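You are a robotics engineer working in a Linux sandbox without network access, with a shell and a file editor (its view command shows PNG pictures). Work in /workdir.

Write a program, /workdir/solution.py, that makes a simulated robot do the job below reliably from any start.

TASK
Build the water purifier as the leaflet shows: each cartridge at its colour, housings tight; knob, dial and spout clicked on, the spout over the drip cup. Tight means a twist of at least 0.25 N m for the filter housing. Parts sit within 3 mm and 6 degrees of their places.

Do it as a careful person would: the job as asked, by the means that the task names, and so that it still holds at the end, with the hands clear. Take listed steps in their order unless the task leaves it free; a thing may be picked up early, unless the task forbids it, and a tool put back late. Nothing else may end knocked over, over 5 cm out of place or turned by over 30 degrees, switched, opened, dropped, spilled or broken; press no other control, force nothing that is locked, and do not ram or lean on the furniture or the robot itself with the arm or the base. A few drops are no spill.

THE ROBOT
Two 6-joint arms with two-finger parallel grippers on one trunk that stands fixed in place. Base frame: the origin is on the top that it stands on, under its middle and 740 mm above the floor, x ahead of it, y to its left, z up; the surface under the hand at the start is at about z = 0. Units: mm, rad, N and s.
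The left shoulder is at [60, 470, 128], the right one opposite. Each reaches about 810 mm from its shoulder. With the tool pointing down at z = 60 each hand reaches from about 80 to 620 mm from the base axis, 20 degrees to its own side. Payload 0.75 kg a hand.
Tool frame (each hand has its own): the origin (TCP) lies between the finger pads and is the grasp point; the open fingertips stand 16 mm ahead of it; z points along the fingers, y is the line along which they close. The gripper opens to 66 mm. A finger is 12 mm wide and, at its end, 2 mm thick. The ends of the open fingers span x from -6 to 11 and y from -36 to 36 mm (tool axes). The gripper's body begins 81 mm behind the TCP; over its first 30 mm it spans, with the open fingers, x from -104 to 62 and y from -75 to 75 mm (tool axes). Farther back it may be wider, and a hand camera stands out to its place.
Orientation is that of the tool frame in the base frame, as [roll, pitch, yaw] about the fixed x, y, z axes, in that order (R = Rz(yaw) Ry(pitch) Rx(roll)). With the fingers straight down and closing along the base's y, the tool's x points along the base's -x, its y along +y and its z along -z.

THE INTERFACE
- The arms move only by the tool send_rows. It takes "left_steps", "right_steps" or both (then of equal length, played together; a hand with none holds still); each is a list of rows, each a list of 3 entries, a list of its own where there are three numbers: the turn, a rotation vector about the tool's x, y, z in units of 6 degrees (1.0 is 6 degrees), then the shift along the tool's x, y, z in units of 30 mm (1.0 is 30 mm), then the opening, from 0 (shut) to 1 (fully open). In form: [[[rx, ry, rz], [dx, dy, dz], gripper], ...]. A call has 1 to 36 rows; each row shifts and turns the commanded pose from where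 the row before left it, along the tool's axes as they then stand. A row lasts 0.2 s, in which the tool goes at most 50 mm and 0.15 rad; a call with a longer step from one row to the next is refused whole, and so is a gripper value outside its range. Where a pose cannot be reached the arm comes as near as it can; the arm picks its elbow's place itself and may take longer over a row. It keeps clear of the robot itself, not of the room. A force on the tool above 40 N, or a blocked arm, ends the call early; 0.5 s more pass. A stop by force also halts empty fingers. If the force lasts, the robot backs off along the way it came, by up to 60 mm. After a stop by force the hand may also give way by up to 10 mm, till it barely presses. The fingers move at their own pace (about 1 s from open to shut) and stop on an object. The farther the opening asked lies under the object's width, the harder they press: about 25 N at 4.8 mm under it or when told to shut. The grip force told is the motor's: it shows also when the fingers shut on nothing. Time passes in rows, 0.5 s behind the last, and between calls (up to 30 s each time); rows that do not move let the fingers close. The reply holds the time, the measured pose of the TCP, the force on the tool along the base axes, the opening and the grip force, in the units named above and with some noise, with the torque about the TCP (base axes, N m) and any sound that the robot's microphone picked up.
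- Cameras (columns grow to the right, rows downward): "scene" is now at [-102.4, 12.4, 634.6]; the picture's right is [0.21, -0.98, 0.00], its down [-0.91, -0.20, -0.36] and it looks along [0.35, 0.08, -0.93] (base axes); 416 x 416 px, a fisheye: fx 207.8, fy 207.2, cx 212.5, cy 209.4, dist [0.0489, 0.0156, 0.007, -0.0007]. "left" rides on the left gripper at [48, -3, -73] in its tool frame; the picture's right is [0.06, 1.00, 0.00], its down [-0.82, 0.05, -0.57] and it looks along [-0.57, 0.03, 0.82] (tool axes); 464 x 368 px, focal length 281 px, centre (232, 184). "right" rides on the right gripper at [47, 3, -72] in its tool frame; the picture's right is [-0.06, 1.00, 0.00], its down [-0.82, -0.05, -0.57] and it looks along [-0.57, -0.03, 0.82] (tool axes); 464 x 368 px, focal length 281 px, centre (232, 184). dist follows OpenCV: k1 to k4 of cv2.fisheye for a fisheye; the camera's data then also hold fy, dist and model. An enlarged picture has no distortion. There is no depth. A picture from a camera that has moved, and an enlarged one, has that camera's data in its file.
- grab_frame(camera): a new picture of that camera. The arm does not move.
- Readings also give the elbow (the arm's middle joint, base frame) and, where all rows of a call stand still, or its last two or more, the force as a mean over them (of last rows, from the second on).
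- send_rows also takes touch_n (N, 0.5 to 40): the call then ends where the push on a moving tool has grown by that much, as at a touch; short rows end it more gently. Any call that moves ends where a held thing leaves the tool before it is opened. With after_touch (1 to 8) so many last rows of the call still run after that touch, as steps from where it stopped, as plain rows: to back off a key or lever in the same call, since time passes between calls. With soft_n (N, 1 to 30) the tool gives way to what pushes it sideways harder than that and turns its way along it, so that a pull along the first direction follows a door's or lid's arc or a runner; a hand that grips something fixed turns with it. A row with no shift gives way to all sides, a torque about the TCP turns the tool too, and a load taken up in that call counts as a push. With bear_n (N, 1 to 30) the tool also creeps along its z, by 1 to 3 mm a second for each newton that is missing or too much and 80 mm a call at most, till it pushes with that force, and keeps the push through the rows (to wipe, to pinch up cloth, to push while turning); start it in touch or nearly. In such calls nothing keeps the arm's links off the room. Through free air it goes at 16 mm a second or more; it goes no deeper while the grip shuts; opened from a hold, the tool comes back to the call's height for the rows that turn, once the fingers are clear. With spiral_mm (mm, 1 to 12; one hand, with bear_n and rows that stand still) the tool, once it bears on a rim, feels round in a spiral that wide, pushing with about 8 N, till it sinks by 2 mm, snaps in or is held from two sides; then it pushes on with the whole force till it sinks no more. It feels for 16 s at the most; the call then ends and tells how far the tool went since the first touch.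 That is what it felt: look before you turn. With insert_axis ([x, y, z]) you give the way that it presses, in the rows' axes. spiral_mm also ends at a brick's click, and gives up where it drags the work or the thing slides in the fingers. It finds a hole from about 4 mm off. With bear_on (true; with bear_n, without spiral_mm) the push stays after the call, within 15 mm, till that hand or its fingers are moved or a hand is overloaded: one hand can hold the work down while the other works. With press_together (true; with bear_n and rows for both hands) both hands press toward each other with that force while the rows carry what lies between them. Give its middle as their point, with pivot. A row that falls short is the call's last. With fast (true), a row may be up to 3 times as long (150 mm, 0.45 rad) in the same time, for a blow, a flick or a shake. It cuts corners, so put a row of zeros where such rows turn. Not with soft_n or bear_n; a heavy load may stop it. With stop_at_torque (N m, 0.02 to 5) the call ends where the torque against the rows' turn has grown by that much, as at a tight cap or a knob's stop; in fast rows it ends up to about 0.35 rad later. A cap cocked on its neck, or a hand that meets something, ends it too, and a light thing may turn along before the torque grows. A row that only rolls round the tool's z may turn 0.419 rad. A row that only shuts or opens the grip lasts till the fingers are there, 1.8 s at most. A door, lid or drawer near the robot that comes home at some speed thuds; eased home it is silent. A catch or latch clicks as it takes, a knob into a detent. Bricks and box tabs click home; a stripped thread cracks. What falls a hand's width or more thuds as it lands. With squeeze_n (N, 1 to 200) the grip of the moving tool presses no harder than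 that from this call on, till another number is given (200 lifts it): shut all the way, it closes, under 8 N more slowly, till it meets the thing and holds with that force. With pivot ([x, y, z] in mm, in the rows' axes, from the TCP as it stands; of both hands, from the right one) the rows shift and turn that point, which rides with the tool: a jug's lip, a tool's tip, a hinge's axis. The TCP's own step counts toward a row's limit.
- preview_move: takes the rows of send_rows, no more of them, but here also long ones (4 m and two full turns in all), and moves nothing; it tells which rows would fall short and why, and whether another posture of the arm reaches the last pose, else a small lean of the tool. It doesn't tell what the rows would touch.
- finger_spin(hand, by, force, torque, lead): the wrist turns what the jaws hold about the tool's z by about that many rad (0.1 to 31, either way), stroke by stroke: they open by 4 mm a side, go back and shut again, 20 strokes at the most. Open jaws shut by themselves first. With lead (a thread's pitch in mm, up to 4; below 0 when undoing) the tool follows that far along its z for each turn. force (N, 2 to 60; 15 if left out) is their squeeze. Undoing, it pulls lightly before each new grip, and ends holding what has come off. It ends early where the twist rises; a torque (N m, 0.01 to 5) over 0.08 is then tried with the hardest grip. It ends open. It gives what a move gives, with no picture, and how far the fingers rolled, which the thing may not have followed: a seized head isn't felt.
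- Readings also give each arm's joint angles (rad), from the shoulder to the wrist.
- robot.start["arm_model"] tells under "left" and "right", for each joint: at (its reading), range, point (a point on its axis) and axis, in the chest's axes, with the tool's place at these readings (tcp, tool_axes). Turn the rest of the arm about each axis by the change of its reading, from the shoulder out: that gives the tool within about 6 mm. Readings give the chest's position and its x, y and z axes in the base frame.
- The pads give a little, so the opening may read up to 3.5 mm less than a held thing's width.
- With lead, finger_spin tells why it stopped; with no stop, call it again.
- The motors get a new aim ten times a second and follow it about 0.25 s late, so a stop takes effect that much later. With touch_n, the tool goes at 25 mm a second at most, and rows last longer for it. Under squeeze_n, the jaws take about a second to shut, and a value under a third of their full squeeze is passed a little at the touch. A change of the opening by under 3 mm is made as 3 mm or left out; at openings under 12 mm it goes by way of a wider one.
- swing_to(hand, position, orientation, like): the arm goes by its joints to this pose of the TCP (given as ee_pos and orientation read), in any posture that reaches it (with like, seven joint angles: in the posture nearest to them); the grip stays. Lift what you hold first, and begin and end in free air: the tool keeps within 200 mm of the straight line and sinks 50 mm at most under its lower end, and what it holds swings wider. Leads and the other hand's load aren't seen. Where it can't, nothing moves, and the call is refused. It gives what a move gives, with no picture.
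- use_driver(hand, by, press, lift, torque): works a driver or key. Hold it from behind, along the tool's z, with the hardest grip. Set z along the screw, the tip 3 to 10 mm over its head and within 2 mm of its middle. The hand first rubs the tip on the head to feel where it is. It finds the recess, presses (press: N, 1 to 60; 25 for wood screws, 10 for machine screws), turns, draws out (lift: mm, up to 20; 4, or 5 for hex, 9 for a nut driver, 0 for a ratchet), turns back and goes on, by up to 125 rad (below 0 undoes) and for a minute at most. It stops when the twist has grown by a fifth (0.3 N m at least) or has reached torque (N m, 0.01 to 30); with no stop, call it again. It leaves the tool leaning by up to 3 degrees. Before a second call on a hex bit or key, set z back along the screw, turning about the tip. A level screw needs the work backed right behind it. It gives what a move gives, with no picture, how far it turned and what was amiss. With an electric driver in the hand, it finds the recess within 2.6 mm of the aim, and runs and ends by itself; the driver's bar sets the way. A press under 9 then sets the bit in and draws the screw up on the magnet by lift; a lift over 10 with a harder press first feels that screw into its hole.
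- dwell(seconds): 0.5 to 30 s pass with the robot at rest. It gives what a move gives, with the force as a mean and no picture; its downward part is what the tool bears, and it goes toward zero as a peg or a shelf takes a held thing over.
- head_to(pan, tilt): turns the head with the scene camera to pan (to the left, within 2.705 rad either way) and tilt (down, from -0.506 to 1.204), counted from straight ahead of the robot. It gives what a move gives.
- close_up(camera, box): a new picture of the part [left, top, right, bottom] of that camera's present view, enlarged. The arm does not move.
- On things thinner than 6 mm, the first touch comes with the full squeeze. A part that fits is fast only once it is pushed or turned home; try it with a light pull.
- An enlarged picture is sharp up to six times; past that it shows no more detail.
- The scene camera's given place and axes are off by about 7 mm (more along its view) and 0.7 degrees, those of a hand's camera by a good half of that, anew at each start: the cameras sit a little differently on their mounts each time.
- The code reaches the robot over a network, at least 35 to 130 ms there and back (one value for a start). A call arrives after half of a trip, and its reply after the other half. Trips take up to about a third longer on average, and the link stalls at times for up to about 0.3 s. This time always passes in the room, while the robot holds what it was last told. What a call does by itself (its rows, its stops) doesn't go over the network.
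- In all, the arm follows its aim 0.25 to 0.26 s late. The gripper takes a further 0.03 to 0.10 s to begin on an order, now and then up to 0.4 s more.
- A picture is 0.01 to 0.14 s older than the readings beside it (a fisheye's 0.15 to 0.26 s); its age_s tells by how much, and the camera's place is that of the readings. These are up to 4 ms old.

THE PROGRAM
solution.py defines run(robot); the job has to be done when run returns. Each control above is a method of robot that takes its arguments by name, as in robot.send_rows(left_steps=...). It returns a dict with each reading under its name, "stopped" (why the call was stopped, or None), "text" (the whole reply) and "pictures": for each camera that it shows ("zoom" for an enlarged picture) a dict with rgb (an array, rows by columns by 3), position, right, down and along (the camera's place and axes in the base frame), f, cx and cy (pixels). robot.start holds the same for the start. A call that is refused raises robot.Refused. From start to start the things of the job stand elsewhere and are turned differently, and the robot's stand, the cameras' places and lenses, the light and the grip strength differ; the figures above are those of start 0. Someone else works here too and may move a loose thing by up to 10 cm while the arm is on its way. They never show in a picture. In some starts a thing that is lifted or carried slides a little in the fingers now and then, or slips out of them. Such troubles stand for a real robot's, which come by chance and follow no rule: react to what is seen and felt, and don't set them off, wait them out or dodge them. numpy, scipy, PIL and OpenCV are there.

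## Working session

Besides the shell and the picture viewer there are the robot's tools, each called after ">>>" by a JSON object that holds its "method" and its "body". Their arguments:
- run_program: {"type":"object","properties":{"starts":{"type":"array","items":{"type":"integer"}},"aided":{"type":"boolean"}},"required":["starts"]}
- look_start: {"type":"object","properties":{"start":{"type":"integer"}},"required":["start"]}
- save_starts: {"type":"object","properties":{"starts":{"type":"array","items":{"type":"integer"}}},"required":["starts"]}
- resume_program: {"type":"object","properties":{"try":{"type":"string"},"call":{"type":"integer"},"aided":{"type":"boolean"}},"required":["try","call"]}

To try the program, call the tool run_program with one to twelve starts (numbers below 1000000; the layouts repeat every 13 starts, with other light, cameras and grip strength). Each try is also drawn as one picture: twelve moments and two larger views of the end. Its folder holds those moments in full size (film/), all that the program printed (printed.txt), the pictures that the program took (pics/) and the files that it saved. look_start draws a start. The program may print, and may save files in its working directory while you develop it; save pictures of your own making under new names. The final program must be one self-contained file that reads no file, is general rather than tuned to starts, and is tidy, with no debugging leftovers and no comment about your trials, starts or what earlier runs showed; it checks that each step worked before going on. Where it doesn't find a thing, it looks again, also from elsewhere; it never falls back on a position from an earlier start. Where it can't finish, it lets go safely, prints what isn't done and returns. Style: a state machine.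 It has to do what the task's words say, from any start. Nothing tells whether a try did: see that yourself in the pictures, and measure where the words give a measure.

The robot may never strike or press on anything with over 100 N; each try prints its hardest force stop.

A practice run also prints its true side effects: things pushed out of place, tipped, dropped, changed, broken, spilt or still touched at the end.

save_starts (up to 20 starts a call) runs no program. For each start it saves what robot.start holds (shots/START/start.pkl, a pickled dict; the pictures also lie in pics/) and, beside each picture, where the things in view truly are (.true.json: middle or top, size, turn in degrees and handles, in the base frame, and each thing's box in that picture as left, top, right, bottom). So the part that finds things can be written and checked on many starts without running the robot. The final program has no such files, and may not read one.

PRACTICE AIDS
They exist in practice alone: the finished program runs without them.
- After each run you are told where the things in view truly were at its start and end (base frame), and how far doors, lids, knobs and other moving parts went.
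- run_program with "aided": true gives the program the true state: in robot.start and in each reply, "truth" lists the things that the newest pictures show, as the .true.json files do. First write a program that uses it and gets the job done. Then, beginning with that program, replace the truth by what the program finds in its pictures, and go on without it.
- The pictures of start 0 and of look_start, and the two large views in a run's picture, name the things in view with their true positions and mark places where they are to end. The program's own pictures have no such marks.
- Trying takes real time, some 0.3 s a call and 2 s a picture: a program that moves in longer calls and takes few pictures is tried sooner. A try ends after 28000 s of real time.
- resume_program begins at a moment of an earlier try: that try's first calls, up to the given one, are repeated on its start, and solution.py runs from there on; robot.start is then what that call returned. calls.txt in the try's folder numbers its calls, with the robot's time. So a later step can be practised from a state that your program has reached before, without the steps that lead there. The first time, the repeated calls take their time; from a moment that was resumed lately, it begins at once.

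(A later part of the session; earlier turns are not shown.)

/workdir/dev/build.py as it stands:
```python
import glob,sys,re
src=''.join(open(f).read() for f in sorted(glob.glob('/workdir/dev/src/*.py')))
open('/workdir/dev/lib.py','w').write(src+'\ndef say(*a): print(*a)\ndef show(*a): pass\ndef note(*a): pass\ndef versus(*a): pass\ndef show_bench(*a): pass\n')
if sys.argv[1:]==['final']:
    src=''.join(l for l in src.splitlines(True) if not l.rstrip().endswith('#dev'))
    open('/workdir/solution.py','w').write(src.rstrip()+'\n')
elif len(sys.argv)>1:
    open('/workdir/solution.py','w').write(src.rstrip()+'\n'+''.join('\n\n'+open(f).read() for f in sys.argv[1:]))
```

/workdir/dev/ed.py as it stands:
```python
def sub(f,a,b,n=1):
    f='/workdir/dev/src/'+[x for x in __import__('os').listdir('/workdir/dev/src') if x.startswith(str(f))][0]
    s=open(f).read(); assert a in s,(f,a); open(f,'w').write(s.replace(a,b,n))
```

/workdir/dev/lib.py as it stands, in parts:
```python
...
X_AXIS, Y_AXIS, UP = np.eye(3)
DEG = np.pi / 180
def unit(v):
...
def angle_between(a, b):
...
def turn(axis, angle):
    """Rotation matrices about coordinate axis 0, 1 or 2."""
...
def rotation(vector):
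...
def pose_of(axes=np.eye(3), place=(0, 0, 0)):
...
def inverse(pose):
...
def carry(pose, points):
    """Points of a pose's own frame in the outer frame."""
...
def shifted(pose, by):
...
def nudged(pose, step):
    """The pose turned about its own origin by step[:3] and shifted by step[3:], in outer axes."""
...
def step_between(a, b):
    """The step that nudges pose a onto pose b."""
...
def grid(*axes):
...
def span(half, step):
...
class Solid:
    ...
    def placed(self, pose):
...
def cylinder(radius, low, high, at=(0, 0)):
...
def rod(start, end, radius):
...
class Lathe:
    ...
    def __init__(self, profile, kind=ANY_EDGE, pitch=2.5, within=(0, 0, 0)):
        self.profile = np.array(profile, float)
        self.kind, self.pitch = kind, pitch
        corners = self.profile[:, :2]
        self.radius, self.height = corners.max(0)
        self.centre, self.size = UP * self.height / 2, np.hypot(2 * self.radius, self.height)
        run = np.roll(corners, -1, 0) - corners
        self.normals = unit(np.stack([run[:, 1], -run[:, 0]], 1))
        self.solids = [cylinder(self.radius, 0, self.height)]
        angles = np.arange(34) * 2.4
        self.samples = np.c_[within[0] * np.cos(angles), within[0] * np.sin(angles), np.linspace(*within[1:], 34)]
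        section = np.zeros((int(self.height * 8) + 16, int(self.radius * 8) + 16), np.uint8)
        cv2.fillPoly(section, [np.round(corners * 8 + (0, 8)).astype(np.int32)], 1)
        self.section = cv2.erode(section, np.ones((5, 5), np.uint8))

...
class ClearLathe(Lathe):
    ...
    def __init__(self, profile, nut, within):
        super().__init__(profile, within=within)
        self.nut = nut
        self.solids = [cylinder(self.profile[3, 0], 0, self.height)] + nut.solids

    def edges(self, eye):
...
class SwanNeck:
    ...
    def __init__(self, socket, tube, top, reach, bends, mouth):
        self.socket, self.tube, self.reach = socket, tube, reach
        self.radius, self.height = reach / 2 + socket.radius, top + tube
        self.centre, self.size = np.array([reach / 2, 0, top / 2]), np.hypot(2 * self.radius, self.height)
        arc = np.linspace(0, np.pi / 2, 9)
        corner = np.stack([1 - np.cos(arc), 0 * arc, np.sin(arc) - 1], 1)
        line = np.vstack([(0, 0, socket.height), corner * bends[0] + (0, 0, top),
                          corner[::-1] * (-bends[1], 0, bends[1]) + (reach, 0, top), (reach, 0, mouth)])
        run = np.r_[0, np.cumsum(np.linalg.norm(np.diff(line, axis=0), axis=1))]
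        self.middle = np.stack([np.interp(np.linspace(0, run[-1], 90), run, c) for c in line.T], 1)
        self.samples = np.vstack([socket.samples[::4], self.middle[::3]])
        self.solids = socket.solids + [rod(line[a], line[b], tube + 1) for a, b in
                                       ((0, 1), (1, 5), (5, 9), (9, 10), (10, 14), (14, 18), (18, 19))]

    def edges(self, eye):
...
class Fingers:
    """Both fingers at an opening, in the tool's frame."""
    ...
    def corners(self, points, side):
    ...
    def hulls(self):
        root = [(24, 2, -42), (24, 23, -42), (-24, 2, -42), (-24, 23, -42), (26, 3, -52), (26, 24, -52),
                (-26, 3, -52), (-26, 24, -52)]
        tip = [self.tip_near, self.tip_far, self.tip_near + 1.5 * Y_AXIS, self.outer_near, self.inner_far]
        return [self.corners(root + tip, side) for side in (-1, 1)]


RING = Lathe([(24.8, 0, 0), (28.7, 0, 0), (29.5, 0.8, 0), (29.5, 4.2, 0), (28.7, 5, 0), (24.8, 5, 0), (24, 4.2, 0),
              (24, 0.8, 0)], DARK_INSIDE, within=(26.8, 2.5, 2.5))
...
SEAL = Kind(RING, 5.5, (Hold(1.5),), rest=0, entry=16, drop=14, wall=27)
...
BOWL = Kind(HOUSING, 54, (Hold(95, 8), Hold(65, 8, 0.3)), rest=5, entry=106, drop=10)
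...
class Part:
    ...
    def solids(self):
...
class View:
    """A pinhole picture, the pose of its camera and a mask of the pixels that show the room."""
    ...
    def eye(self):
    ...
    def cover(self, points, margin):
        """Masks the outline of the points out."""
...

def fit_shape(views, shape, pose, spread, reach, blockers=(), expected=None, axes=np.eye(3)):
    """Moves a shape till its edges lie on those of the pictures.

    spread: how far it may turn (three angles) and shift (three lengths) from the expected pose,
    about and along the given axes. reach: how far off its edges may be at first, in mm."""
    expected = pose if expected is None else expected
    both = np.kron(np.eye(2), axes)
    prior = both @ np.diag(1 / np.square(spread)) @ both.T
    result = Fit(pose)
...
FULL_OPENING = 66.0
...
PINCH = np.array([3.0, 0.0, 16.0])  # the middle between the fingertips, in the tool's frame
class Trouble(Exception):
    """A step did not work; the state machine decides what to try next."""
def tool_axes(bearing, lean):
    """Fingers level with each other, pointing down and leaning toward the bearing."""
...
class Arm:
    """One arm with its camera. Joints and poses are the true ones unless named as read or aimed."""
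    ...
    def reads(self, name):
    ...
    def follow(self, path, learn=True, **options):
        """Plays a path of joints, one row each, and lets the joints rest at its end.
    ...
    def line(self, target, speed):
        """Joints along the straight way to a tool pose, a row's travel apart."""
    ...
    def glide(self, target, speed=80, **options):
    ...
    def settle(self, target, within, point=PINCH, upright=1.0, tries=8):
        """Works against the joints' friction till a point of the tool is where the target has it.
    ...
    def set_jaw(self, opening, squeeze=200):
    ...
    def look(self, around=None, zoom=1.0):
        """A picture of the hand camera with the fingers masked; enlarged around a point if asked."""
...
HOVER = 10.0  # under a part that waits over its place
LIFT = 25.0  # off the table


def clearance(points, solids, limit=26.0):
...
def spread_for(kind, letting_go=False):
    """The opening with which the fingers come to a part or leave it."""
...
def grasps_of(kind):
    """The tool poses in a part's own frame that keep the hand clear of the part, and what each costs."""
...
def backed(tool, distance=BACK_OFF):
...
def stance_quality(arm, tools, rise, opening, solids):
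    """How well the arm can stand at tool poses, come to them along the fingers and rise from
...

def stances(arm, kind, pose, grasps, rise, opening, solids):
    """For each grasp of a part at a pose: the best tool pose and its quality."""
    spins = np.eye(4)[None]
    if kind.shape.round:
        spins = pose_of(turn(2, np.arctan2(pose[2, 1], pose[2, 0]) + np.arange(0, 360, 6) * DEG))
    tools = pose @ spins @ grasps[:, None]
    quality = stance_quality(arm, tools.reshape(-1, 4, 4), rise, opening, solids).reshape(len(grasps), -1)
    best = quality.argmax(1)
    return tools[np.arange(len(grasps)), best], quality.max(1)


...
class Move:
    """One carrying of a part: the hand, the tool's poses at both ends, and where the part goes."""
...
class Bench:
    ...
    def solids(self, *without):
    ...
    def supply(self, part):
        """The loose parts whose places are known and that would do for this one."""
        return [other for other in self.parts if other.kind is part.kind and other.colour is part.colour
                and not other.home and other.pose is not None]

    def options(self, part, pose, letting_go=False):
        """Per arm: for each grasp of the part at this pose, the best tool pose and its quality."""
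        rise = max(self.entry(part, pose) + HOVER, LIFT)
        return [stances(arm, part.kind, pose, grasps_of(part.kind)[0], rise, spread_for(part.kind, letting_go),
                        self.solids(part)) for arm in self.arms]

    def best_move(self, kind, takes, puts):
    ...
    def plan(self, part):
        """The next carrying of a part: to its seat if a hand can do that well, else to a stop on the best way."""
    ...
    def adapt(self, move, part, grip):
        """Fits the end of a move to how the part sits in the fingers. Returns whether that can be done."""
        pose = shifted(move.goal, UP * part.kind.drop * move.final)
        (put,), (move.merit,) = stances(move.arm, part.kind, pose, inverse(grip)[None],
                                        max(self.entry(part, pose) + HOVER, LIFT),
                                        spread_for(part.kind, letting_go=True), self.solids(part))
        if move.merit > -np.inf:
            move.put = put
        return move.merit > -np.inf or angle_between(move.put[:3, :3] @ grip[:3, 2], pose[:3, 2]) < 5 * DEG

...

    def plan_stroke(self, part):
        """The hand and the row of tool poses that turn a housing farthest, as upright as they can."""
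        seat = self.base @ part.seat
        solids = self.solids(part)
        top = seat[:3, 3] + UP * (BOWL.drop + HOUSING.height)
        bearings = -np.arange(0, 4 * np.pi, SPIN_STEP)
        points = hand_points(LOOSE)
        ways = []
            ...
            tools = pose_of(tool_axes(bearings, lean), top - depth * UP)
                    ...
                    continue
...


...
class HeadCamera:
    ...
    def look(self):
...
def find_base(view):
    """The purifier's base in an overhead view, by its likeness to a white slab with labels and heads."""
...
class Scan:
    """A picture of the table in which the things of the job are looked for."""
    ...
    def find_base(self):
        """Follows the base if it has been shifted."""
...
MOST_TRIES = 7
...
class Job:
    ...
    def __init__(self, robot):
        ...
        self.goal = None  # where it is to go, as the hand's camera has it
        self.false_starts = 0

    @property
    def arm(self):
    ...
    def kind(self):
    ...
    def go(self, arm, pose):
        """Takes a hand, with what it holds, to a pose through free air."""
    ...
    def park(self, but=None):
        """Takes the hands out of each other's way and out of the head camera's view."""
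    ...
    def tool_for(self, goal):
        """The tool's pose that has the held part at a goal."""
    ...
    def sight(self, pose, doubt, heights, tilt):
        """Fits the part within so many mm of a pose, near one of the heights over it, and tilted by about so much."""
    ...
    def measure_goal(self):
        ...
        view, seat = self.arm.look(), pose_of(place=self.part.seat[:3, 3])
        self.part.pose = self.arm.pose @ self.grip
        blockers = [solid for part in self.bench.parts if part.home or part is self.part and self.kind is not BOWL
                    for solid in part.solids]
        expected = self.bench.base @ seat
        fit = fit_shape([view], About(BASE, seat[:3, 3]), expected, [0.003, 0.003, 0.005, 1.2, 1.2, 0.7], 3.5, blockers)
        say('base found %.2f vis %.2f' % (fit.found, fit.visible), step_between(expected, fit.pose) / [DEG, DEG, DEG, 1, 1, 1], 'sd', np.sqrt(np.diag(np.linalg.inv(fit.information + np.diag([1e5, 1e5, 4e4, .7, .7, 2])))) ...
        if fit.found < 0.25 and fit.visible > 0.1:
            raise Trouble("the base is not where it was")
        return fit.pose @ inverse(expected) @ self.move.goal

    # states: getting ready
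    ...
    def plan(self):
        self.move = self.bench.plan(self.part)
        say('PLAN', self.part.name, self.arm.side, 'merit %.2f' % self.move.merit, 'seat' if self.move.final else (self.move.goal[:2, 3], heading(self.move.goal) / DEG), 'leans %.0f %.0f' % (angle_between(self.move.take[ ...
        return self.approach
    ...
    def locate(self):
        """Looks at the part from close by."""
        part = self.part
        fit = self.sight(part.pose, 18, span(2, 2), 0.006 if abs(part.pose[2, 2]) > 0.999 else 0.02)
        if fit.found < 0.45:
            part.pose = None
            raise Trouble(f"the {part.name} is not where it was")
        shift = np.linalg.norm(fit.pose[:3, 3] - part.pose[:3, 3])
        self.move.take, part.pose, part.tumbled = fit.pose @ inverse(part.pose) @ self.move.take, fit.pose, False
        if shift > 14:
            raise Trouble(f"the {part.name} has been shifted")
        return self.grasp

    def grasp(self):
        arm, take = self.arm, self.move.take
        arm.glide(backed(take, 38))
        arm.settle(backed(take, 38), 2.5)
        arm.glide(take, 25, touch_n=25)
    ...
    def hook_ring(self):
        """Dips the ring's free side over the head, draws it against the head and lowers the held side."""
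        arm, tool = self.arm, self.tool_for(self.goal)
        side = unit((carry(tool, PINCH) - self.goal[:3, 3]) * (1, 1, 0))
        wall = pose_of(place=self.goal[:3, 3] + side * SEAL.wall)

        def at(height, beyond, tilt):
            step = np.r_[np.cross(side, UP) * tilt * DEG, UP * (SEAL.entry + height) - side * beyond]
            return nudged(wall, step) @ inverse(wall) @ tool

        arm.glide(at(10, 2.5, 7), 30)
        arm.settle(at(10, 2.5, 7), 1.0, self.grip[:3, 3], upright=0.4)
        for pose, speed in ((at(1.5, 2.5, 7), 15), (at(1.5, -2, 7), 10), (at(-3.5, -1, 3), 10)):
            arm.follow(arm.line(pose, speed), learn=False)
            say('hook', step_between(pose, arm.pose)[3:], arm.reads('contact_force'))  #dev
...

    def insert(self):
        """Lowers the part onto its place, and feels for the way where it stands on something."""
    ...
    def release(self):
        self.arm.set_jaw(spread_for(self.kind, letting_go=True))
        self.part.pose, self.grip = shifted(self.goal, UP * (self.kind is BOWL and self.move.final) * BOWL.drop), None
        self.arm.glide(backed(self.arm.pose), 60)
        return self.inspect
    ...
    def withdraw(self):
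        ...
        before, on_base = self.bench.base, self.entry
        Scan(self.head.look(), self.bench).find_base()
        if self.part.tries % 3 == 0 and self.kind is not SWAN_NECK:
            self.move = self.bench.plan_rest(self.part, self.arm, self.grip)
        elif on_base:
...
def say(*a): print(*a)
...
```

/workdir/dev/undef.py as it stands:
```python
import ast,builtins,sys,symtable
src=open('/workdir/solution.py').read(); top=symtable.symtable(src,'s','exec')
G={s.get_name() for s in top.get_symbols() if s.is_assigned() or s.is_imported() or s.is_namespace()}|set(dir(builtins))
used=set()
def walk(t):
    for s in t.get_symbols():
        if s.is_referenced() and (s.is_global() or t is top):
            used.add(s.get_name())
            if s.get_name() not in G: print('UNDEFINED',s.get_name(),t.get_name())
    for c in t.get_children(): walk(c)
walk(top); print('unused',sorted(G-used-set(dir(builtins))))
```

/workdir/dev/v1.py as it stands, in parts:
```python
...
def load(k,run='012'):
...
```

View /tmp/a.png

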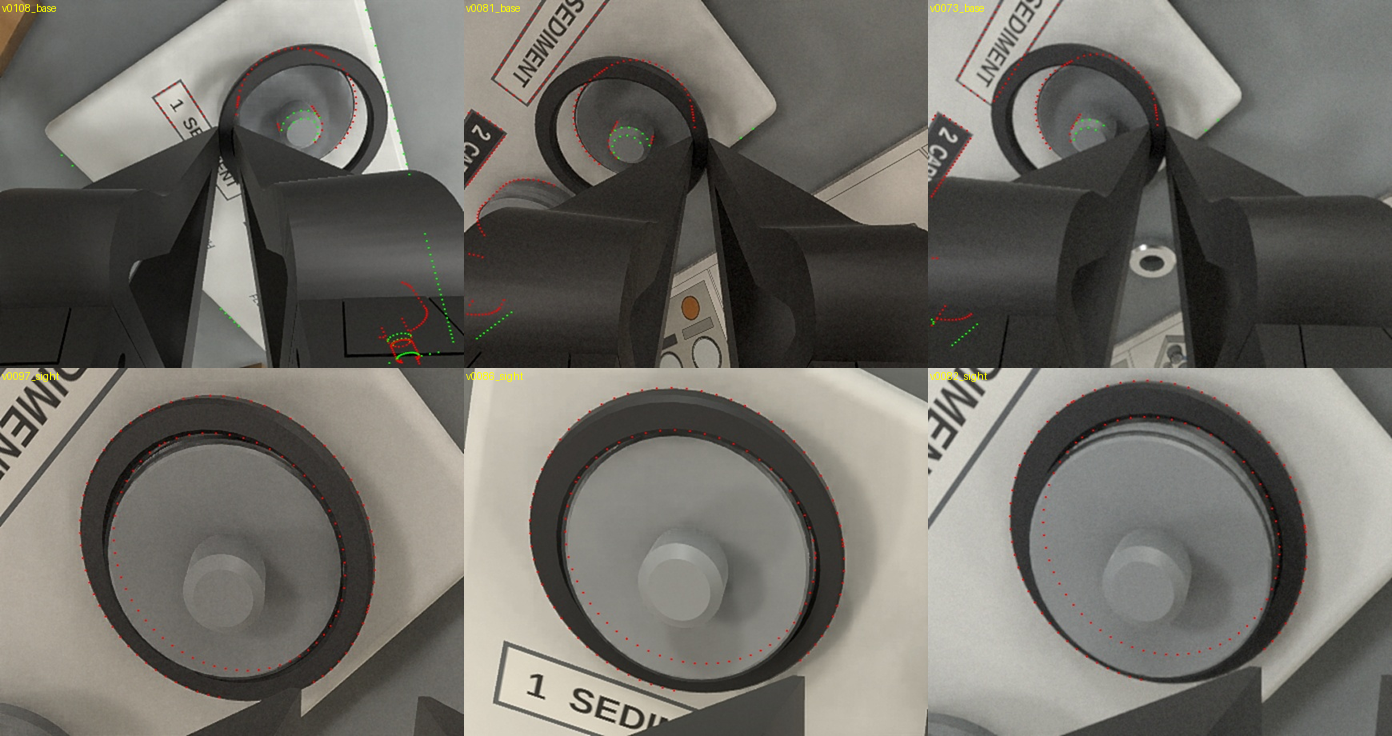

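```bash
cd /workdir/dev; python3 - <<'EOF'
from ed import sub
sub(20,'''        return [self.corners(root + tip, side) for side in (-1, 1)]
''','''        carrier = [(28 * np.cos(a), y, 28 * np.sin(a) - 50) for a in np.arange(-1, 5) * 35 * DEG for y in (11, 50)]
        return [self.corners(points, side) for points in (root + tip, carrier) for side in (-1, 1)]
''')
sub(20,'''        self.solids = [cylinder(self.radius, 0, self.height)]
''','''        self.solids = self.blinds = [cylinder(self.radius, 0, self.height)]
        bore = corners[:, 0].min()
        if bore > self.height / 2:
            wall = carry(pose_of(place=self.centre), turn(2, np.arange(13) * 30 * DEG)[..., 0] * (bore + self.radius) / 2)
            self.blinds = [rod(a, b, np.hypot(self.radius - bore, self.height) / 2.4) for a, b in zip(wall, wall[1:])]
''')
sub(20,'''        self.solids = [cylinder(self.profile[3, 0], 0, self.height)] + nut.solids
''','''        self.solids, self.blinds = [cylinder(self.profile[3, 0], 0, self.height)] + nut.solids, nut.blinds
''')
sub(20,'''        self.solids = socket.solids + [rod(line[a], line[b], tube + 1) for a, b in
                                       ((0, 1), (1, 5), (5, 9), (9, 10), (10, 14), (14, 18), (18, 19))]
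''','''        self.solids = self.blinds = socket.solids + [
            rod(line[a], line[b], tube + 1) for a, b in ((0, 1), (1, 5), (5, 9), (9, 10), (10, 14), (14, 18), (18, 19))]
''')
sub(50,'''def stances(arm, kind, pose, grasps, rise, opening, solids):
    """For each grasp of a part at a pose: the best tool pose and its quality."""
    spins = np.eye(4)[None]
    if kind.shape.round:
        spins = pose_of(turn(2, np.arctan2(pose[2, 1], pose[2, 0]) + np.arange(0, 360, 6) * DEG))
    tools = pose @ spins @ grasps[:, None]
    quality = stance_quality(arm, tools.reshape(-1, 4, 4), rise, opening, solids).reshape(len(grasps), -1)
    best = quality.argmax(1)
    return tools[np.arange(len(grasps)), best], quality.max(1)
''','''def hooked(grasps, tilt):
    """Grasps of a ring, turned about its held wall so that its free side dips."""
    wall = (grasps @ np.r_[PINCH, 1])[..., :3] * (1, 1, 0)
    axes = rotation(np.cross(unit(wall), UP) * tilt)
    return pose_of(axes, wall - (axes @ wall[..., None])[..., 0]) @ grasps
''')
sub(50,'''LIFT = 25.0  # off the table
''','''LIFT = 25.0  # off the table
HOOK_TILT = 7 * DEG
''')
sub(55,'''    def options(self, part, pose, letting_go=False):
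        """Per arm: for each grasp of the part at this pose, the best tool pose and its quality."""
        rise = max(self.entry(part, pose) + HOVER, LIFT)
        return [stances(arm, part.kind, pose, grasps_of(part.kind)[0], rise, spread_for(part.kind, letting_go),
                        self.solids(part)) for arm in self.arms]
''','''    def stances(self, arm, part, pose, grasps, letting_go):
        """For each grasp of a part at a pose: the best tool pose and its quality."""
        entry, spins = self.entry(part, pose), np.eye(4)[None]
        if part.kind.shape.round:
            spins = pose_of(turn(2, np.arctan2(pose[2, 1], pose[2, 0]) + np.arange(0, 360, 6) * DEG))
        ways = [grasps, hooked(grasps, HOOK_TILT)] if part.kind.wall and entry else [grasps]
        tools = pose @ spins @ np.array(ways)[:, :, None]
        quality = stance_quality(arm, tools.reshape(-1, 4, 4), max(entry + HOVER, LIFT),
                                 spread_for(part.kind, letting_go), self.solids(part)).reshape(tools.shape[:3]).min(0)
        return tools[0, np.arange(len(grasps)), quality.argmax(1)], quality.max(1)

    def options(self, part, pose, letting_go=False):
        return [self.stances(arm, part, pose, grasps_of(part.kind)[0], letting_go) for arm in self.arms]
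''')
sub(55,'''        (put,), (move.merit,) = stances(move.arm, part.kind, pose, inverse(grip)[None],
                                        max(self.entry(part, pose) + HOVER, LIFT),
                                        spread_for(part.kind, letting_go=True), self.solids(part))
''','''        (put,), (move.merit,) = self.stances(move.arm, part, pose, inverse(grip)[None], letting_go=True)
''')
sub(55,'''        """The loose parts whose places are known and that would do for this one."""
''','''        """The loose parts whose places are known and that would do for this one; itself if it blocks its seat."""
        if part.pose is not None and self.entry(part, part.pose):
            return [part]
''')
sub(55,'''    def plan_stroke(self''','''    def plan_press(self, part, seat):
        """A way to set both fingertips on a cocked ring, one of them on its high side."""
        across = np.arctan2(*part.pose[1::-1, 2]) + np.pi / 2
        sides, off, leans = grid((0, np.pi), span(0.6, 0.1), span(0.6, 0.1)).T
        axes = tool_axes(across + sides + off, leans)
        tools = pose_of(axes, seat[:3, 3] + UP * RING.height - axes @ PINCH)
        moves = []
        for arm in self.arms:
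            merit = stance_quality(arm, tools, LIFT, FULL_OPENING, self.solids(part)) - np.abs(off) - np.abs(leans)
            moves.append(Move(arm, tools[merit.argmax()], tools[merit.argmax()], merit.max(), seat, True))
        move = max(moves, key=lambda move: move.merit)
        if move.merit == -np.inf:
            raise Trouble(f"no hand can press the {part.name} down")
        return move

    def plan_stroke(self''')
sub(80,'''        blockers = [solid for part in self.bench.parts if part.home or part is self.part and self.kind is not BOWL
                    for solid in part.solids]
''','''        blockers = [solid for part in self.bench.parts if part.home for solid in part.solids]
        blockers += [solid.placed(self.arm.pose @ self.grip) for solid in self.kind.shape.blinds]
''')
sub(80,'''        self.part.pose = self.arm.pose @ self.grip
        blockers''','''        blockers''')
sub(80,'''        if fit.found < 0.25 and fit.visible > 0.1:
            raise Trouble("the base is not where it was")
        return fit.pose @ inverse(expected) @ self.move.goal
''','''        if fit.found < 0.25 and fit.visible > 0.1 and not self.base_checked:
            raise Trouble("the base is not where it was")
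        return fit.pose @ inverse(expected) @ self.move.goal if fit.found > 0.25 else self.move.goal
''')
sub(80,'''        self.false_starts = 0
''','''        self.false_starts = 0
        self.base_checked = False  # whether the head has seen the base since the part was taken
''')
sub(80,'''        Scan(self.head.look(), self.bench).find_base()
''','''        Scan(self.head.look(), self.bench).find_base()
        self.base_checked = True
''')
sub(80,'''        self.move = self.bench.plan(self.part)
''','''        self.move, self.base_checked = self.bench.plan(self.part), False
''')
sub(80,'''        arm, tool = self.arm, self.tool_for(self.goal)
        side = unit((carry(tool, PINCH) - self.goal[:3, 3]) * (1, 1, 0))
        wall = pose_of(place=self.goal[:3, 3] + side * SEAL.wall)

        def at(height, beyond, tilt):
            step = np.r_[np.cross(side, UP) * tilt * DEG, UP * (SEAL.entry + height) - side * beyond]
            return nudged(wall, step) @ inverse(wall) @ tool

        arm.glide(at(10, 2.5, 7), 30)
        arm.settle(at(10, 2.5, 7), 1.0, self.grip[:3, 3], upright=0.4)
        for pose, speed in ((at(1.5, 2.5, 7), 15), (at(1.5, -2, 7), 10), (at(-3.5, -1, 3), 10)):
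''','''        arm, tool = self.arm, self.tool_for(self.goal)
        side = unit((carry(tool, PINCH) - self.goal[:3, 3]) * (1, 1, 0))

        def at(height, beyond, tilt=HOOK_TILT):
            return shifted(tool @ self.grip @ hooked(inverse(self.grip), tilt), UP * (SEAL.entry + height) - side * beyond)

        arm.glide(at(10, 2.5), 30)
        arm.settle(at(10, 2.5), 1.0, self.grip[:3, 3], upright=0.4)
        for pose, speed in ((at(1.5, 2.5), 15), (at(1.5, -2), 10), (at(-4.5, -1.5, HOOK_TILT / 3), 10)):
''')
sub(80,'''    def insert(self):''','''    def press_ring(self):
        """Pushes a cocked ring down its head with both fingertips."""
        self.move = self.bench.plan_press(self.part, self.goal)
        arm, put = self.arm, self.move.put
        self.park(but=arm)
        arm.set_jaw(2 * SEAL.wall - 2)
        self.go(arm, shifted(put, 21 * UP))
        arm.settle(shifted(put, 21 * UP), 1.0, upright=0.25)
        arm.follow(arm.line(put, 20), learn=False, touch_n=20)
        say('pressed', arm.side, step_between(put, arm.pose)[3:], arm.reads('contact_force'))  #dev
        arm.glide(shifted(arm.pose, UP * LIFT), 60)
        arm.glide(backed(put), 60)
        return self.inspect

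    def insert(self):''')
sub(80,'''        self.part.pose, self.grip = shifted(self.goal, UP * (self.kind is BOWL and self.move.final) * BOWL.drop), None
''','''        self.part.pose, self.grip = self.arm.pose @ self.grip, None
''')
sub(80,'''        part = self.part
        fit = self.sight(part.pose, 6, np.arange(-2, min(self.entry, 16) + 3, 2), 0.03)
        miss, tilt = fit.pose[:3, 3] - part.pose[:3, 3], angle_between(fit.pose[:3, 2], part.pose[:3, 2])
        clicked = self.kind.clicks and self.move.final
        if fit.found < 0.35 and not clicked:
            part.pose, part.tumbled = None, True
            raise Trouble(f"the {part.name} has not stayed where it was put")
        if not self.move.final:
            part.pose = fit.pose
            return self.survey
        if not clicked and (np.linalg.norm(miss) > 4 or tilt > 6 * DEG):
            part.pose = fit.pose
            raise Trouble(f"the {part.name} does not sit right")
        part.pose = shifted(self.bench.base @ part.seat, UP * (self.kind is BOWL) * BOWL.drop)
''','''        part, final = self.part, self.move.final
        on_thread = UP * BOWL.drop * (self.kind is BOWL and final)
        expected = shifted(self.goal, on_thread)
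        fit = self.sight(expected, 6, np.arange(-2, min(self.entry, 16) + 3, 2), 0.05 if self.kind.wall else 0.02)
        part.pose, miss = fit.pose, np.linalg.norm(fit.pose[:3, 3] - expected[:3, 3])
        if not (self.kind.clicks and final):
            if fit.found < 0.35:
                part.pose, part.tumbled = None, True
                raise Trouble(f"the {part.name} has not stayed where it was put")
            if not final:
                return self.survey
            if miss > 3.5 or angle_between(fit.pose[:3, 2], UP) > 5 * DEG:
                if self.kind is SEAL and part.tries < MOST_TRIES:
                    part.tries += 1
                    return self.press_ring
                raise Trouble(f"the {part.name} does not sit right")
        part.pose = shifted(self.bench.base @ part.seat, on_thread)
''')
EOF
python3 build.py t_spy.py; python3 undef.py
cat > wv.py <<'EOF'
from lib import *
import pickle
def wview(f):
    png,fo,c,pose,free,truth=pickle.load(open(f,'rb')); rgb=cv2.imdecode(png,1)
    return View(rgb,fo,c,pose,np.unpackbits(free)[:rgb.shape[0]*rgb.shape[1]].reshape(rgb.shape[:2]).astype('f4')),truth
EOF
cat > /tmp/t.py <<'EOF'
import sys; sys.path.insert(0,'/workdir/dev')
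from wv import *
v,_=wview('/workdir/runs/028_start14/w0108_base.pkl')
st=pickle.load(open('/workdir/shots/0/start.pkl','rb'))
class R:
    reading=st
a=Arm(R,'right'); v.pose=a.mount; v.free[:]=1
for h in Fingers(5.2).hulls(): v.cover(h,5)
im=(v.rgb*(0.5+0.5*v.free[...,None])+ (1-v.free[...,None])*[60,0,0]).astype('u1'); cv2.imwrite('/tmp/a.png',im[...,::-1])
EOF
python3 /tmp/t.py; OMP_NUM_THREADS=1 python3 p2.py 2 | cut -c1-200
```

```text
unused ['io', 'load_state', 'run', 'sys', 'wrap']
{40: 50, 54: 50, 10: 419}
2 se l1.5/0 | se l1.4/0 | se l0.9/7 | se r1.9/30 | ca r2.2/7 | me r2.4/0 | fi r1.8/24 [l277,0] | fi r1.5/65> r1.5/37 [l277,0] | fi r0.9/75 [r277,0] | dia r0.7/15 | kno r1.5/15 | cup r1.6/15 | gri r1.2
```

View /tmp/a.png

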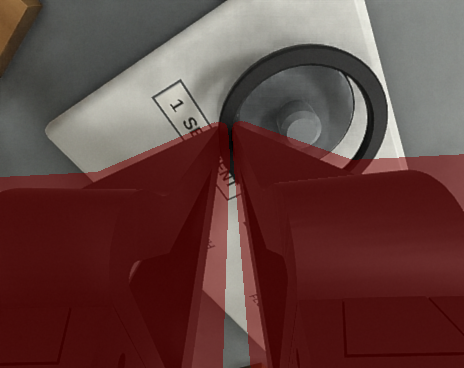

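```bash
cd /workdir/dev; sed -i 's/(28 \* np.cos(a), y, 28 \* np.sin(a) - 50)/(27 * np.cos(a), y, 27 * np.sin(a) - 50)/' src/20_shapes.py; python3 build.py t_spy.py
```

```text
(no output)
```

>>> {"method": "run_program", "body": {"starts": [27,28,29,30,35], "aided": true}}

```text
start 27: the program ran to its end; ended at 1508 s after 971 calls; force stops 0; side effects: none; picture: runs/029_start27/film.png
truly, at the start (base frame, mm): purifier base middle [243.0, -8.0, 28.0], turned 87.0 degrees; sealing ring middle [394.0, 171.0, 17.0], turned -93.0 degrees; sediment cartridge middle [325.0, -387.0, 48.0], turned -77.0 degrees; sealing ring middle [399.0, 260.0, 17.0], turned -93.0 degrees; carbon cartridge middle [311.0, -448.0, 48.0], turned -93.0 degrees; membrane cartridge middle [344.0, -317.0, 48.0], turned 93.0 degrees; spout collar middle [487.0, -50.0, 5.0], turned 112.0 degrees; drip cup middle [196.0, -439.0, 11.0], turned 104.0 degrees; drip grille middle [504.0, 209.0, 5.0], turned -167.0 degrees; filter housing middle [457.0, -195.0, 29.0], turned 67.0 degrees; filter housing middle [453.0, -311.0, 29.0], turned 4.0 degrees; filter housing middle [415.0, -480.0, 29.0], turned 157.0 degrees; swan-neck spout middle [291.0, -237.0, 73.0], turned -80.0 degrees; flow knob middle [476.0, -382.0, 10.0], turned 127.0 degrees; month dial middle [126.0, -290.0, 7.0], turned 80.0 degrees; peg block middle [313.0, -234.0, 14.0], turned -80.0 degrees
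truly, at the end (base frame, mm): purifier base middle [243.0, -8.0, 28.0], turned 87.0 degrees; sediment cartridge middle [204.0, -121.0, 90.0], turned -134.0 degrees; carbon cartridge middle [207.0, -37.0, 90.0], turned -112.0 degrees; membrane cartridge middle [212.0, 47.0, 90.0], turned -163.0 degrees; spout collar middle [487.0, -50.0, 5.0], turned 112.0 degrees; drip cup middle [285.0, 112.0, 37.0], turned 39.0 degrees; drip grille middle [212.0, 279.0, 5.0], turned 168.0 degrees; filter housing middle [212.0, 47.0, 87.0], turned -135.0 degrees; filter housing middle [203.0, -121.0, 87.0], turned 123.0 degrees; filter housing middle [208.0, -37.0, 87.0], turned 43.0 degrees; swan-neck spout middle [291.0, -237.0, 73.0], turned -80.0 degrees; flow knob middle [290.0, 39.0, 39.0], turned 79.0 degrees; month dial middle [281.0, -125.0, 36.0], turned 36.0 degrees; ribbed board middle [399.0, 260.0, 7.0], turned -93.0 degrees; peg block middle [313.0, -234.0, 14.0], turned -80.0 degrees
setback: the filter housing 3 does not sit right
setback: the drip grille has slid in the fingers
setback: the drip grille has slid in the fingers
setback: the drip grille has slid in the fingers
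setback: the drip grille has slid in the fingers
setback: the drip grille has slid in the fingers
setback: the drip grille has slid in the fingers
setback: the drip grille has slid in the fingers
setback: the drip grille has slid in the fingers
not done: drip grille, spout collar, spout

start 28: the program ran to its end; ended at 370 s after 229 calls; force stops 0; side effects: none; picture: runs/029_start28/film.png
truly, at the start (base frame, mm): purifier base middle [301.0, -6.0, 28.0], turned -94.0 degrees; sealing ring middle [339.0, 240.0, 17.0], turned -92.0 degrees; sediment cartridge middle [306.0, -378.0, 48.0], turned -127.0 degrees; sealing ring middle [343.0, 330.0, 17.0], turned -92.0 degrees; carbon cartridge middle [278.0, -508.0, 48.0], turned -112.0 degrees; membrane cartridge middle [378.0, -318.0, 48.0], turned 9.0 degrees; spout collar middle [437.0, 26.0, 5.0], turned 36.0 degrees; drip cup middle [158.0, -49.0, 11.0], turned -156.0 degrees; drip grille middle [160.0, 108.0, 5.0], turned -17.0 degrees; filter housing middle [368.0, -227.0, 57.0], turned -88.0 degrees; filter housing middle [486.0, -342.0, 29.0], turned 0.0 degrees; filter housing middle [524.0, -465.0, 29.0], turned 176.0 degrees; swan-neck spout middle [210.0, -223.0, 73.0], turned -97.0 degrees; flow knob middle [335.0, -463.0, 10.0], turned -86.0 degrees; month dial middle [85.0, -239.0, 7.0], turned -165.0 degrees; peg block middle [233.0, -226.0, 14.0], turned -97.0 degrees
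truly, at the end (base frame, mm): purifier base middle [301.0, -6.0, 28.0], turned -94.0 degrees; sealing ring middle [337.0, 23.0, 29.0], turned -106.0 degrees; sediment cartridge middle [306.0, -378.0, 48.0], turned -127.0 degrees; sealing ring middle [331.0, -63.0, 39.0], turned -140.0 degrees; carbon cartridge middle [278.0, -508.0, 48.0], turned -112.0 degrees; sealing ring middle [344.0, 107.0, 29.0], turned -141.0 degrees; membrane cartridge middle [378.0, -318.0, 48.0], turned 9.0 degrees; spout collar middle [437.0, 26.0, 5.0], turned 36.0 degrees; drip cup middle [158.0, -49.0, 11.0], turned -156.0 degrees; drip grille middle [160.0, 108.0, 5.0], turned -17.0 degrees; filter housing middle [368.0, -227.0, 57.0], turned -88.0 degrees; filter housing middle [486.0, -342.0, 29.0], turned 0.0 degrees; filter housing middle [524.0, -465.0, 29.0], turned 176.0 degrees; swan-neck spout middle [210.0, -223.0, 73.0], turned -97.0 degrees; flow knob middle [335.0, -463.0, 10.0], turned -86.0 degrees; month dial middle [85.0, -239.0, 7.0], turned -165.0 degrees
setback: the sealing ring 3 does not sit right
not done: sealing ring 3, sediment cartridge, carbon cartridge, membrane cartridge, filter housing 2, filter housing 1, filter housing 3, month dial, flow knob, drip cup, drip grille, spout collar, spout

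start 29: the program ran to its end; ended at 721 s after 496 calls; force stops 0; side effects: none; picture: runs/029_start29/film.png
truly, at the start (base frame, mm): purifier base middle [274.0, 54.0, 28.0], turned 13.0 degrees; sealing ring middle [379.0, 265.0, 17.0], turned -90.0 degrees; sediment cartridge middle [352.0, -361.0, 48.0], turned 20.0 degrees; sealing ring middle [379.0, 355.0, 17.0], turned -90.0 degrees; carbon cartridge middle [291.0, -442.0, 48.0], turned -13.0 degrees; sealing ring middle [379.0, 445.0, 17.0], turned -90.0 degrees; membrane cartridge middle [299.0, -238.0, 48.0], turned -74.0 degrees; spout collar middle [483.0, 302.0, 5.0], turned -143.0 degrees; drip cup middle [582.0, -276.0, 11.0], turned 93.0 degrees; drip grille middle [171.0, 277.0, 5.0], turned -36.0 degrees; filter housing middle [476.0, -173.0, 29.0], turned -42.0 degrees; filter housing middle [423.0, -277.0, 57.0], turned -80.0 degrees; filter housing middle [454.0, -461.0, 29.0], turned -131.0 degrees; swan-neck spout middle [329.0, -147.0, 73.0], turned -103.0 degrees; flow knob middle [502.0, 19.0, 10.0], turned -160.0 degrees; month dial middle [127.0, -276.0, 7.0], turned 83.0 degrees
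truly, at the end (base frame, mm): purifier base middle [274.0, 54.0, 28.0], turned 13.0 degrees; sealing ring middle [155.0, 62.0, 29.0], turned -59.0 degrees; sediment cartridge middle [154.0, 61.0, 90.0], turned 26.0 degrees; sealing ring middle [236.0, 80.0, 29.0], turned -129.0 degrees; carbon cartridge middle [236.0, 80.0, 90.0], turned -56.0 degrees; sealing ring middle [317.0, 99.0, 29.0], turned -146.0 degrees; membrane cartridge middle [319.0, 99.0, 90.0], turned -23.0 degrees; spout collar middle [483.0, 302.0, 5.0], turned -143.0 degrees; drip cup middle [582.0, -276.0, 11.0], turned 93.0 degrees; drip grille middle [171.0, 277.0, 5.0], turned -36.0 degrees; filter housing middle [476.0, -173.0, 29.0], turned -42.0 degrees; filter housing middle [236.0, 80.0, 97.0], turned -67.0 degrees; filter housing middle [402.0, -389.0, 57.0], turned 57.0 degrees; swan-neck spout middle [329.0, -147.0, 73.0], turned -103.0 degrees; flow knob middle [502.0, 19.0, 10.0], turned -160.0 degrees; month dial middle [127.0, -276.0, 7.0], turned 83.0 degrees
setback: the filter housing 2 has slid in the fingers
setback: the filter housing 2 does not sit right
setback: the filter housing 2 has been shifted
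setback: the filter housing 2 does not go on
setback: the filter housing 2 does not go on
setback: the filter housing 2 does not go on
setback: the filter housing 2 has not stayed where it was put
setback: the right arm was stopped: stopped in row 7 (right hand): the held thing left the tool; the commanded pose is now the measured one
not done: filter housing 2, filter housing 1, filter housing 3, month dial, flow knob, drip cup, drip grille, spout collar, spout

start 30: the program ran to its end; ended at 969 s after 629 calls; force stops 0; side effects: none; picture: runs/029_start30/film.png
truly, at the start (base frame, mm): purifier base middle [368.0, -38.0, 28.0], turned -89.0 degrees; sealing ring middle [353.0, 227.0, 17.0], turned -79.0 degrees; sediment cartridge middle [333.0, -438.0, 48.0], turned -56.0 degrees; sealing ring middle [336.0, 315.0, 17.0], turned -79.0 degrees; carbon cartridge middle [370.0, -507.0, 48.0], turned -167.0 degrees; sealing ring middle [319.0, 404.0, 17.0], turned -79.0 degrees; membrane cartridge middle [347.0, -369.0, 48.0], turned -92.0 degrees; spout collar middle [227.0, 102.0, 5.0], turned 127.0 degrees; drip cup middle [171.0, -83.0, 11.0], turned 148.0 degrees; drip grille middle [448.0, 306.0, 5.0], turned 99.0 degrees; filter housing middle [582.0, -209.0, 29.0], turned -19.0 degrees; filter housing middle [448.0, -290.0, 29.0], turned -119.0 degrees; filter housing middle [478.0, -428.0, 57.0], turned -86.0 degrees; swan-neck spout middle [270.0, -289.0, 73.0], turned -93.0 degrees; flow knob middle [243.0, -137.0, 10.0], turned 95.0 degrees; month dial middle [134.0, -207.0, 7.0], turned 164.0 degrees
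truly, at the end (base frame, mm): purifier base middle [368.0, -38.0, 28.0], turned -89.0 degrees; sealing ring middle [399.0, 79.0, 29.0], turned -83.0 degrees; sediment cartridge middle [399.0, 78.0, 90.0], turned -102.0 degrees; carbon cartridge middle [401.0, -5.0, 90.0], turned -112.0 degrees; sealing ring middle [403.0, -90.0, 29.0], turned -123.0 degrees; membrane cartridge middle [403.0, -90.0, 90.0], turned -65.0 degrees; spout collar middle [227.0, 102.0, 5.0], turned 127.0 degrees; drip cup middle [171.0, -83.0, 11.0], turned 148.0 degrees; drip grille middle [448.0, 306.0, 5.0], turned 99.0 degrees; filter housing middle [582.0, -209.0, 29.0], turned -19.0 degrees; filter housing middle [431.0, -325.0, 57.0], turned 10.0 degrees; filter housing middle [402.0, -6.0, 88.0], turned -13.0 degrees; swan-neck spout middle [270.0, -289.0, 73.0], turned -93.0 degrees; flow knob middle [243.0, -137.0, 10.0], turned 95.0 degrees; month dial middle [134.0, -207.0, 7.0], turned 164.0 degrees; ribbed board middle [336.0, 315.0, 7.0], turned -79.0 degrees
setback: the right arm was stopped: stopped in row 7 (right hand): the held thing left the tool; the commanded pose is now the measured one
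setback: the filter housing 2 does not sit right
setback: the filter housing 2 does not go on
setback: the filter housing 2 does not go on
setback: the filter housing 2 does not go on
setback: the filter housing 2 has not stayed where it was put
setback: the filter housing 2 does not go on
setback: the filter housing 2 has not stayed where it was put
setback: the filter housing 2 does not go on
not done: filter housing 2, filter housing 1, filter housing 3, month dial, flow knob, drip cup, drip grille, spout collar, spout

start 35: the program ran to its end; ended at 336 s after 190 calls; force stops 0; side effects: pur seal1 on the floor; picture: runs/029_start35/film.png
truly, at the start (base frame, mm): purifier base middle [327.0, -36.0, 28.0], turned 3.0 degrees; sealing ring middle [423.0, 181.0, 17.0], turned -95.0 degrees; sediment cartridge middle [316.0, -404.0, 48.0], turned -72.0 degrees; sealing ring middle [432.0, 271.0, 17.0], turned -95.0 degrees; carbon cartridge middle [255.0, -433.0, 48.0], turned -88.0 degrees; sealing ring middle [440.0, 360.0, 17.0], turned -95.0 degrees; membrane cartridge middle [317.0, -299.0, 48.0], turned 81.0 degrees; spout collar middle [310.0, 142.0, 5.0], turned 127.0 degrees; drip cup middle [235.0, -280.0, 11.0], turned -179.0 degrees; drip grille middle [223.0, 337.0, 5.0], turned -138.0 degrees; filter housing middle [346.0, -172.0, 57.0], turned -97.0 degrees; filter housing middle [421.0, -318.0, 29.0], turned -98.0 degrees; filter housing middle [405.0, -482.0, 29.0], turned -176.0 degrees; swan-neck spout middle [229.0, -182.0, 73.0], turned -103.0 degrees; flow knob middle [513.0, -340.0, 10.0], turned -134.0 degrees; month dial middle [136.0, -244.0, 7.0], turned -30.0 degrees
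truly, at the end (base frame, mm): purifier base middle [327.0, -36.0, 28.0], turned 3.0 degrees; sealing ring middle [331.0, 44.0, 25.0], turned -110.0 degrees; sediment cartridge middle [316.0, -404.0, 48.0], turned -72.0 degrees; carbon cartridge middle [255.0, -433.0, 48.0], turned -88.0 degrees; sealing ring middle [212.0, -10.0, 39.0], turned -111.0 degrees; membrane cartridge middle [317.0, -299.0, 48.0], turned 81.0 degrees; spout collar middle [310.0, 142.0, 5.0], turned 127.0 degrees; drip cup middle [235.0, -280.0, 11.0], turned -179.0 degrees; drip grille middle [223.0, 337.0, 5.0], turned -138.0 degrees; filter housing middle [346.0, -172.0, 57.0], turned -97.0 degrees; filter housing middle [421.0, -318.0, 29.0], turned -98.0 degrees; filter housing middle [405.0, -482.0, 29.0], turned -176.0 degrees; swan-neck spout middle [229.0, -182.0, 73.0], turned -103.0 degrees; flow knob middle [513.0, -340.0, 10.0], turned -134.0 degrees; month dial middle [136.0, -244.0, 7.0], turned -30.0 degrees; ribbed board middle [432.0, 271.0, 7.0], turned -95.0 degrees
setback: the left arm was stopped: stopped in row 8 (left hand): the held thing left the tool; the commanded pose is now the measured one
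setback: the base is not where it was
setback: the left arm was stopped: stopped in row 13 (left hand): the held thing left the tool; the commanded pose is now the measured one
setback: the base is not where it was
setback: the sealing ring 1 does not sit right
not done: sealing ring 1, sealing ring 2, sealing ring 3, sediment cartridge, carbon cartridge, membrane cartridge, filter housing 2, filter housing 1, filter housing 3, month dial, flow knob, drip cup, drip grille, spout collar, spout
```

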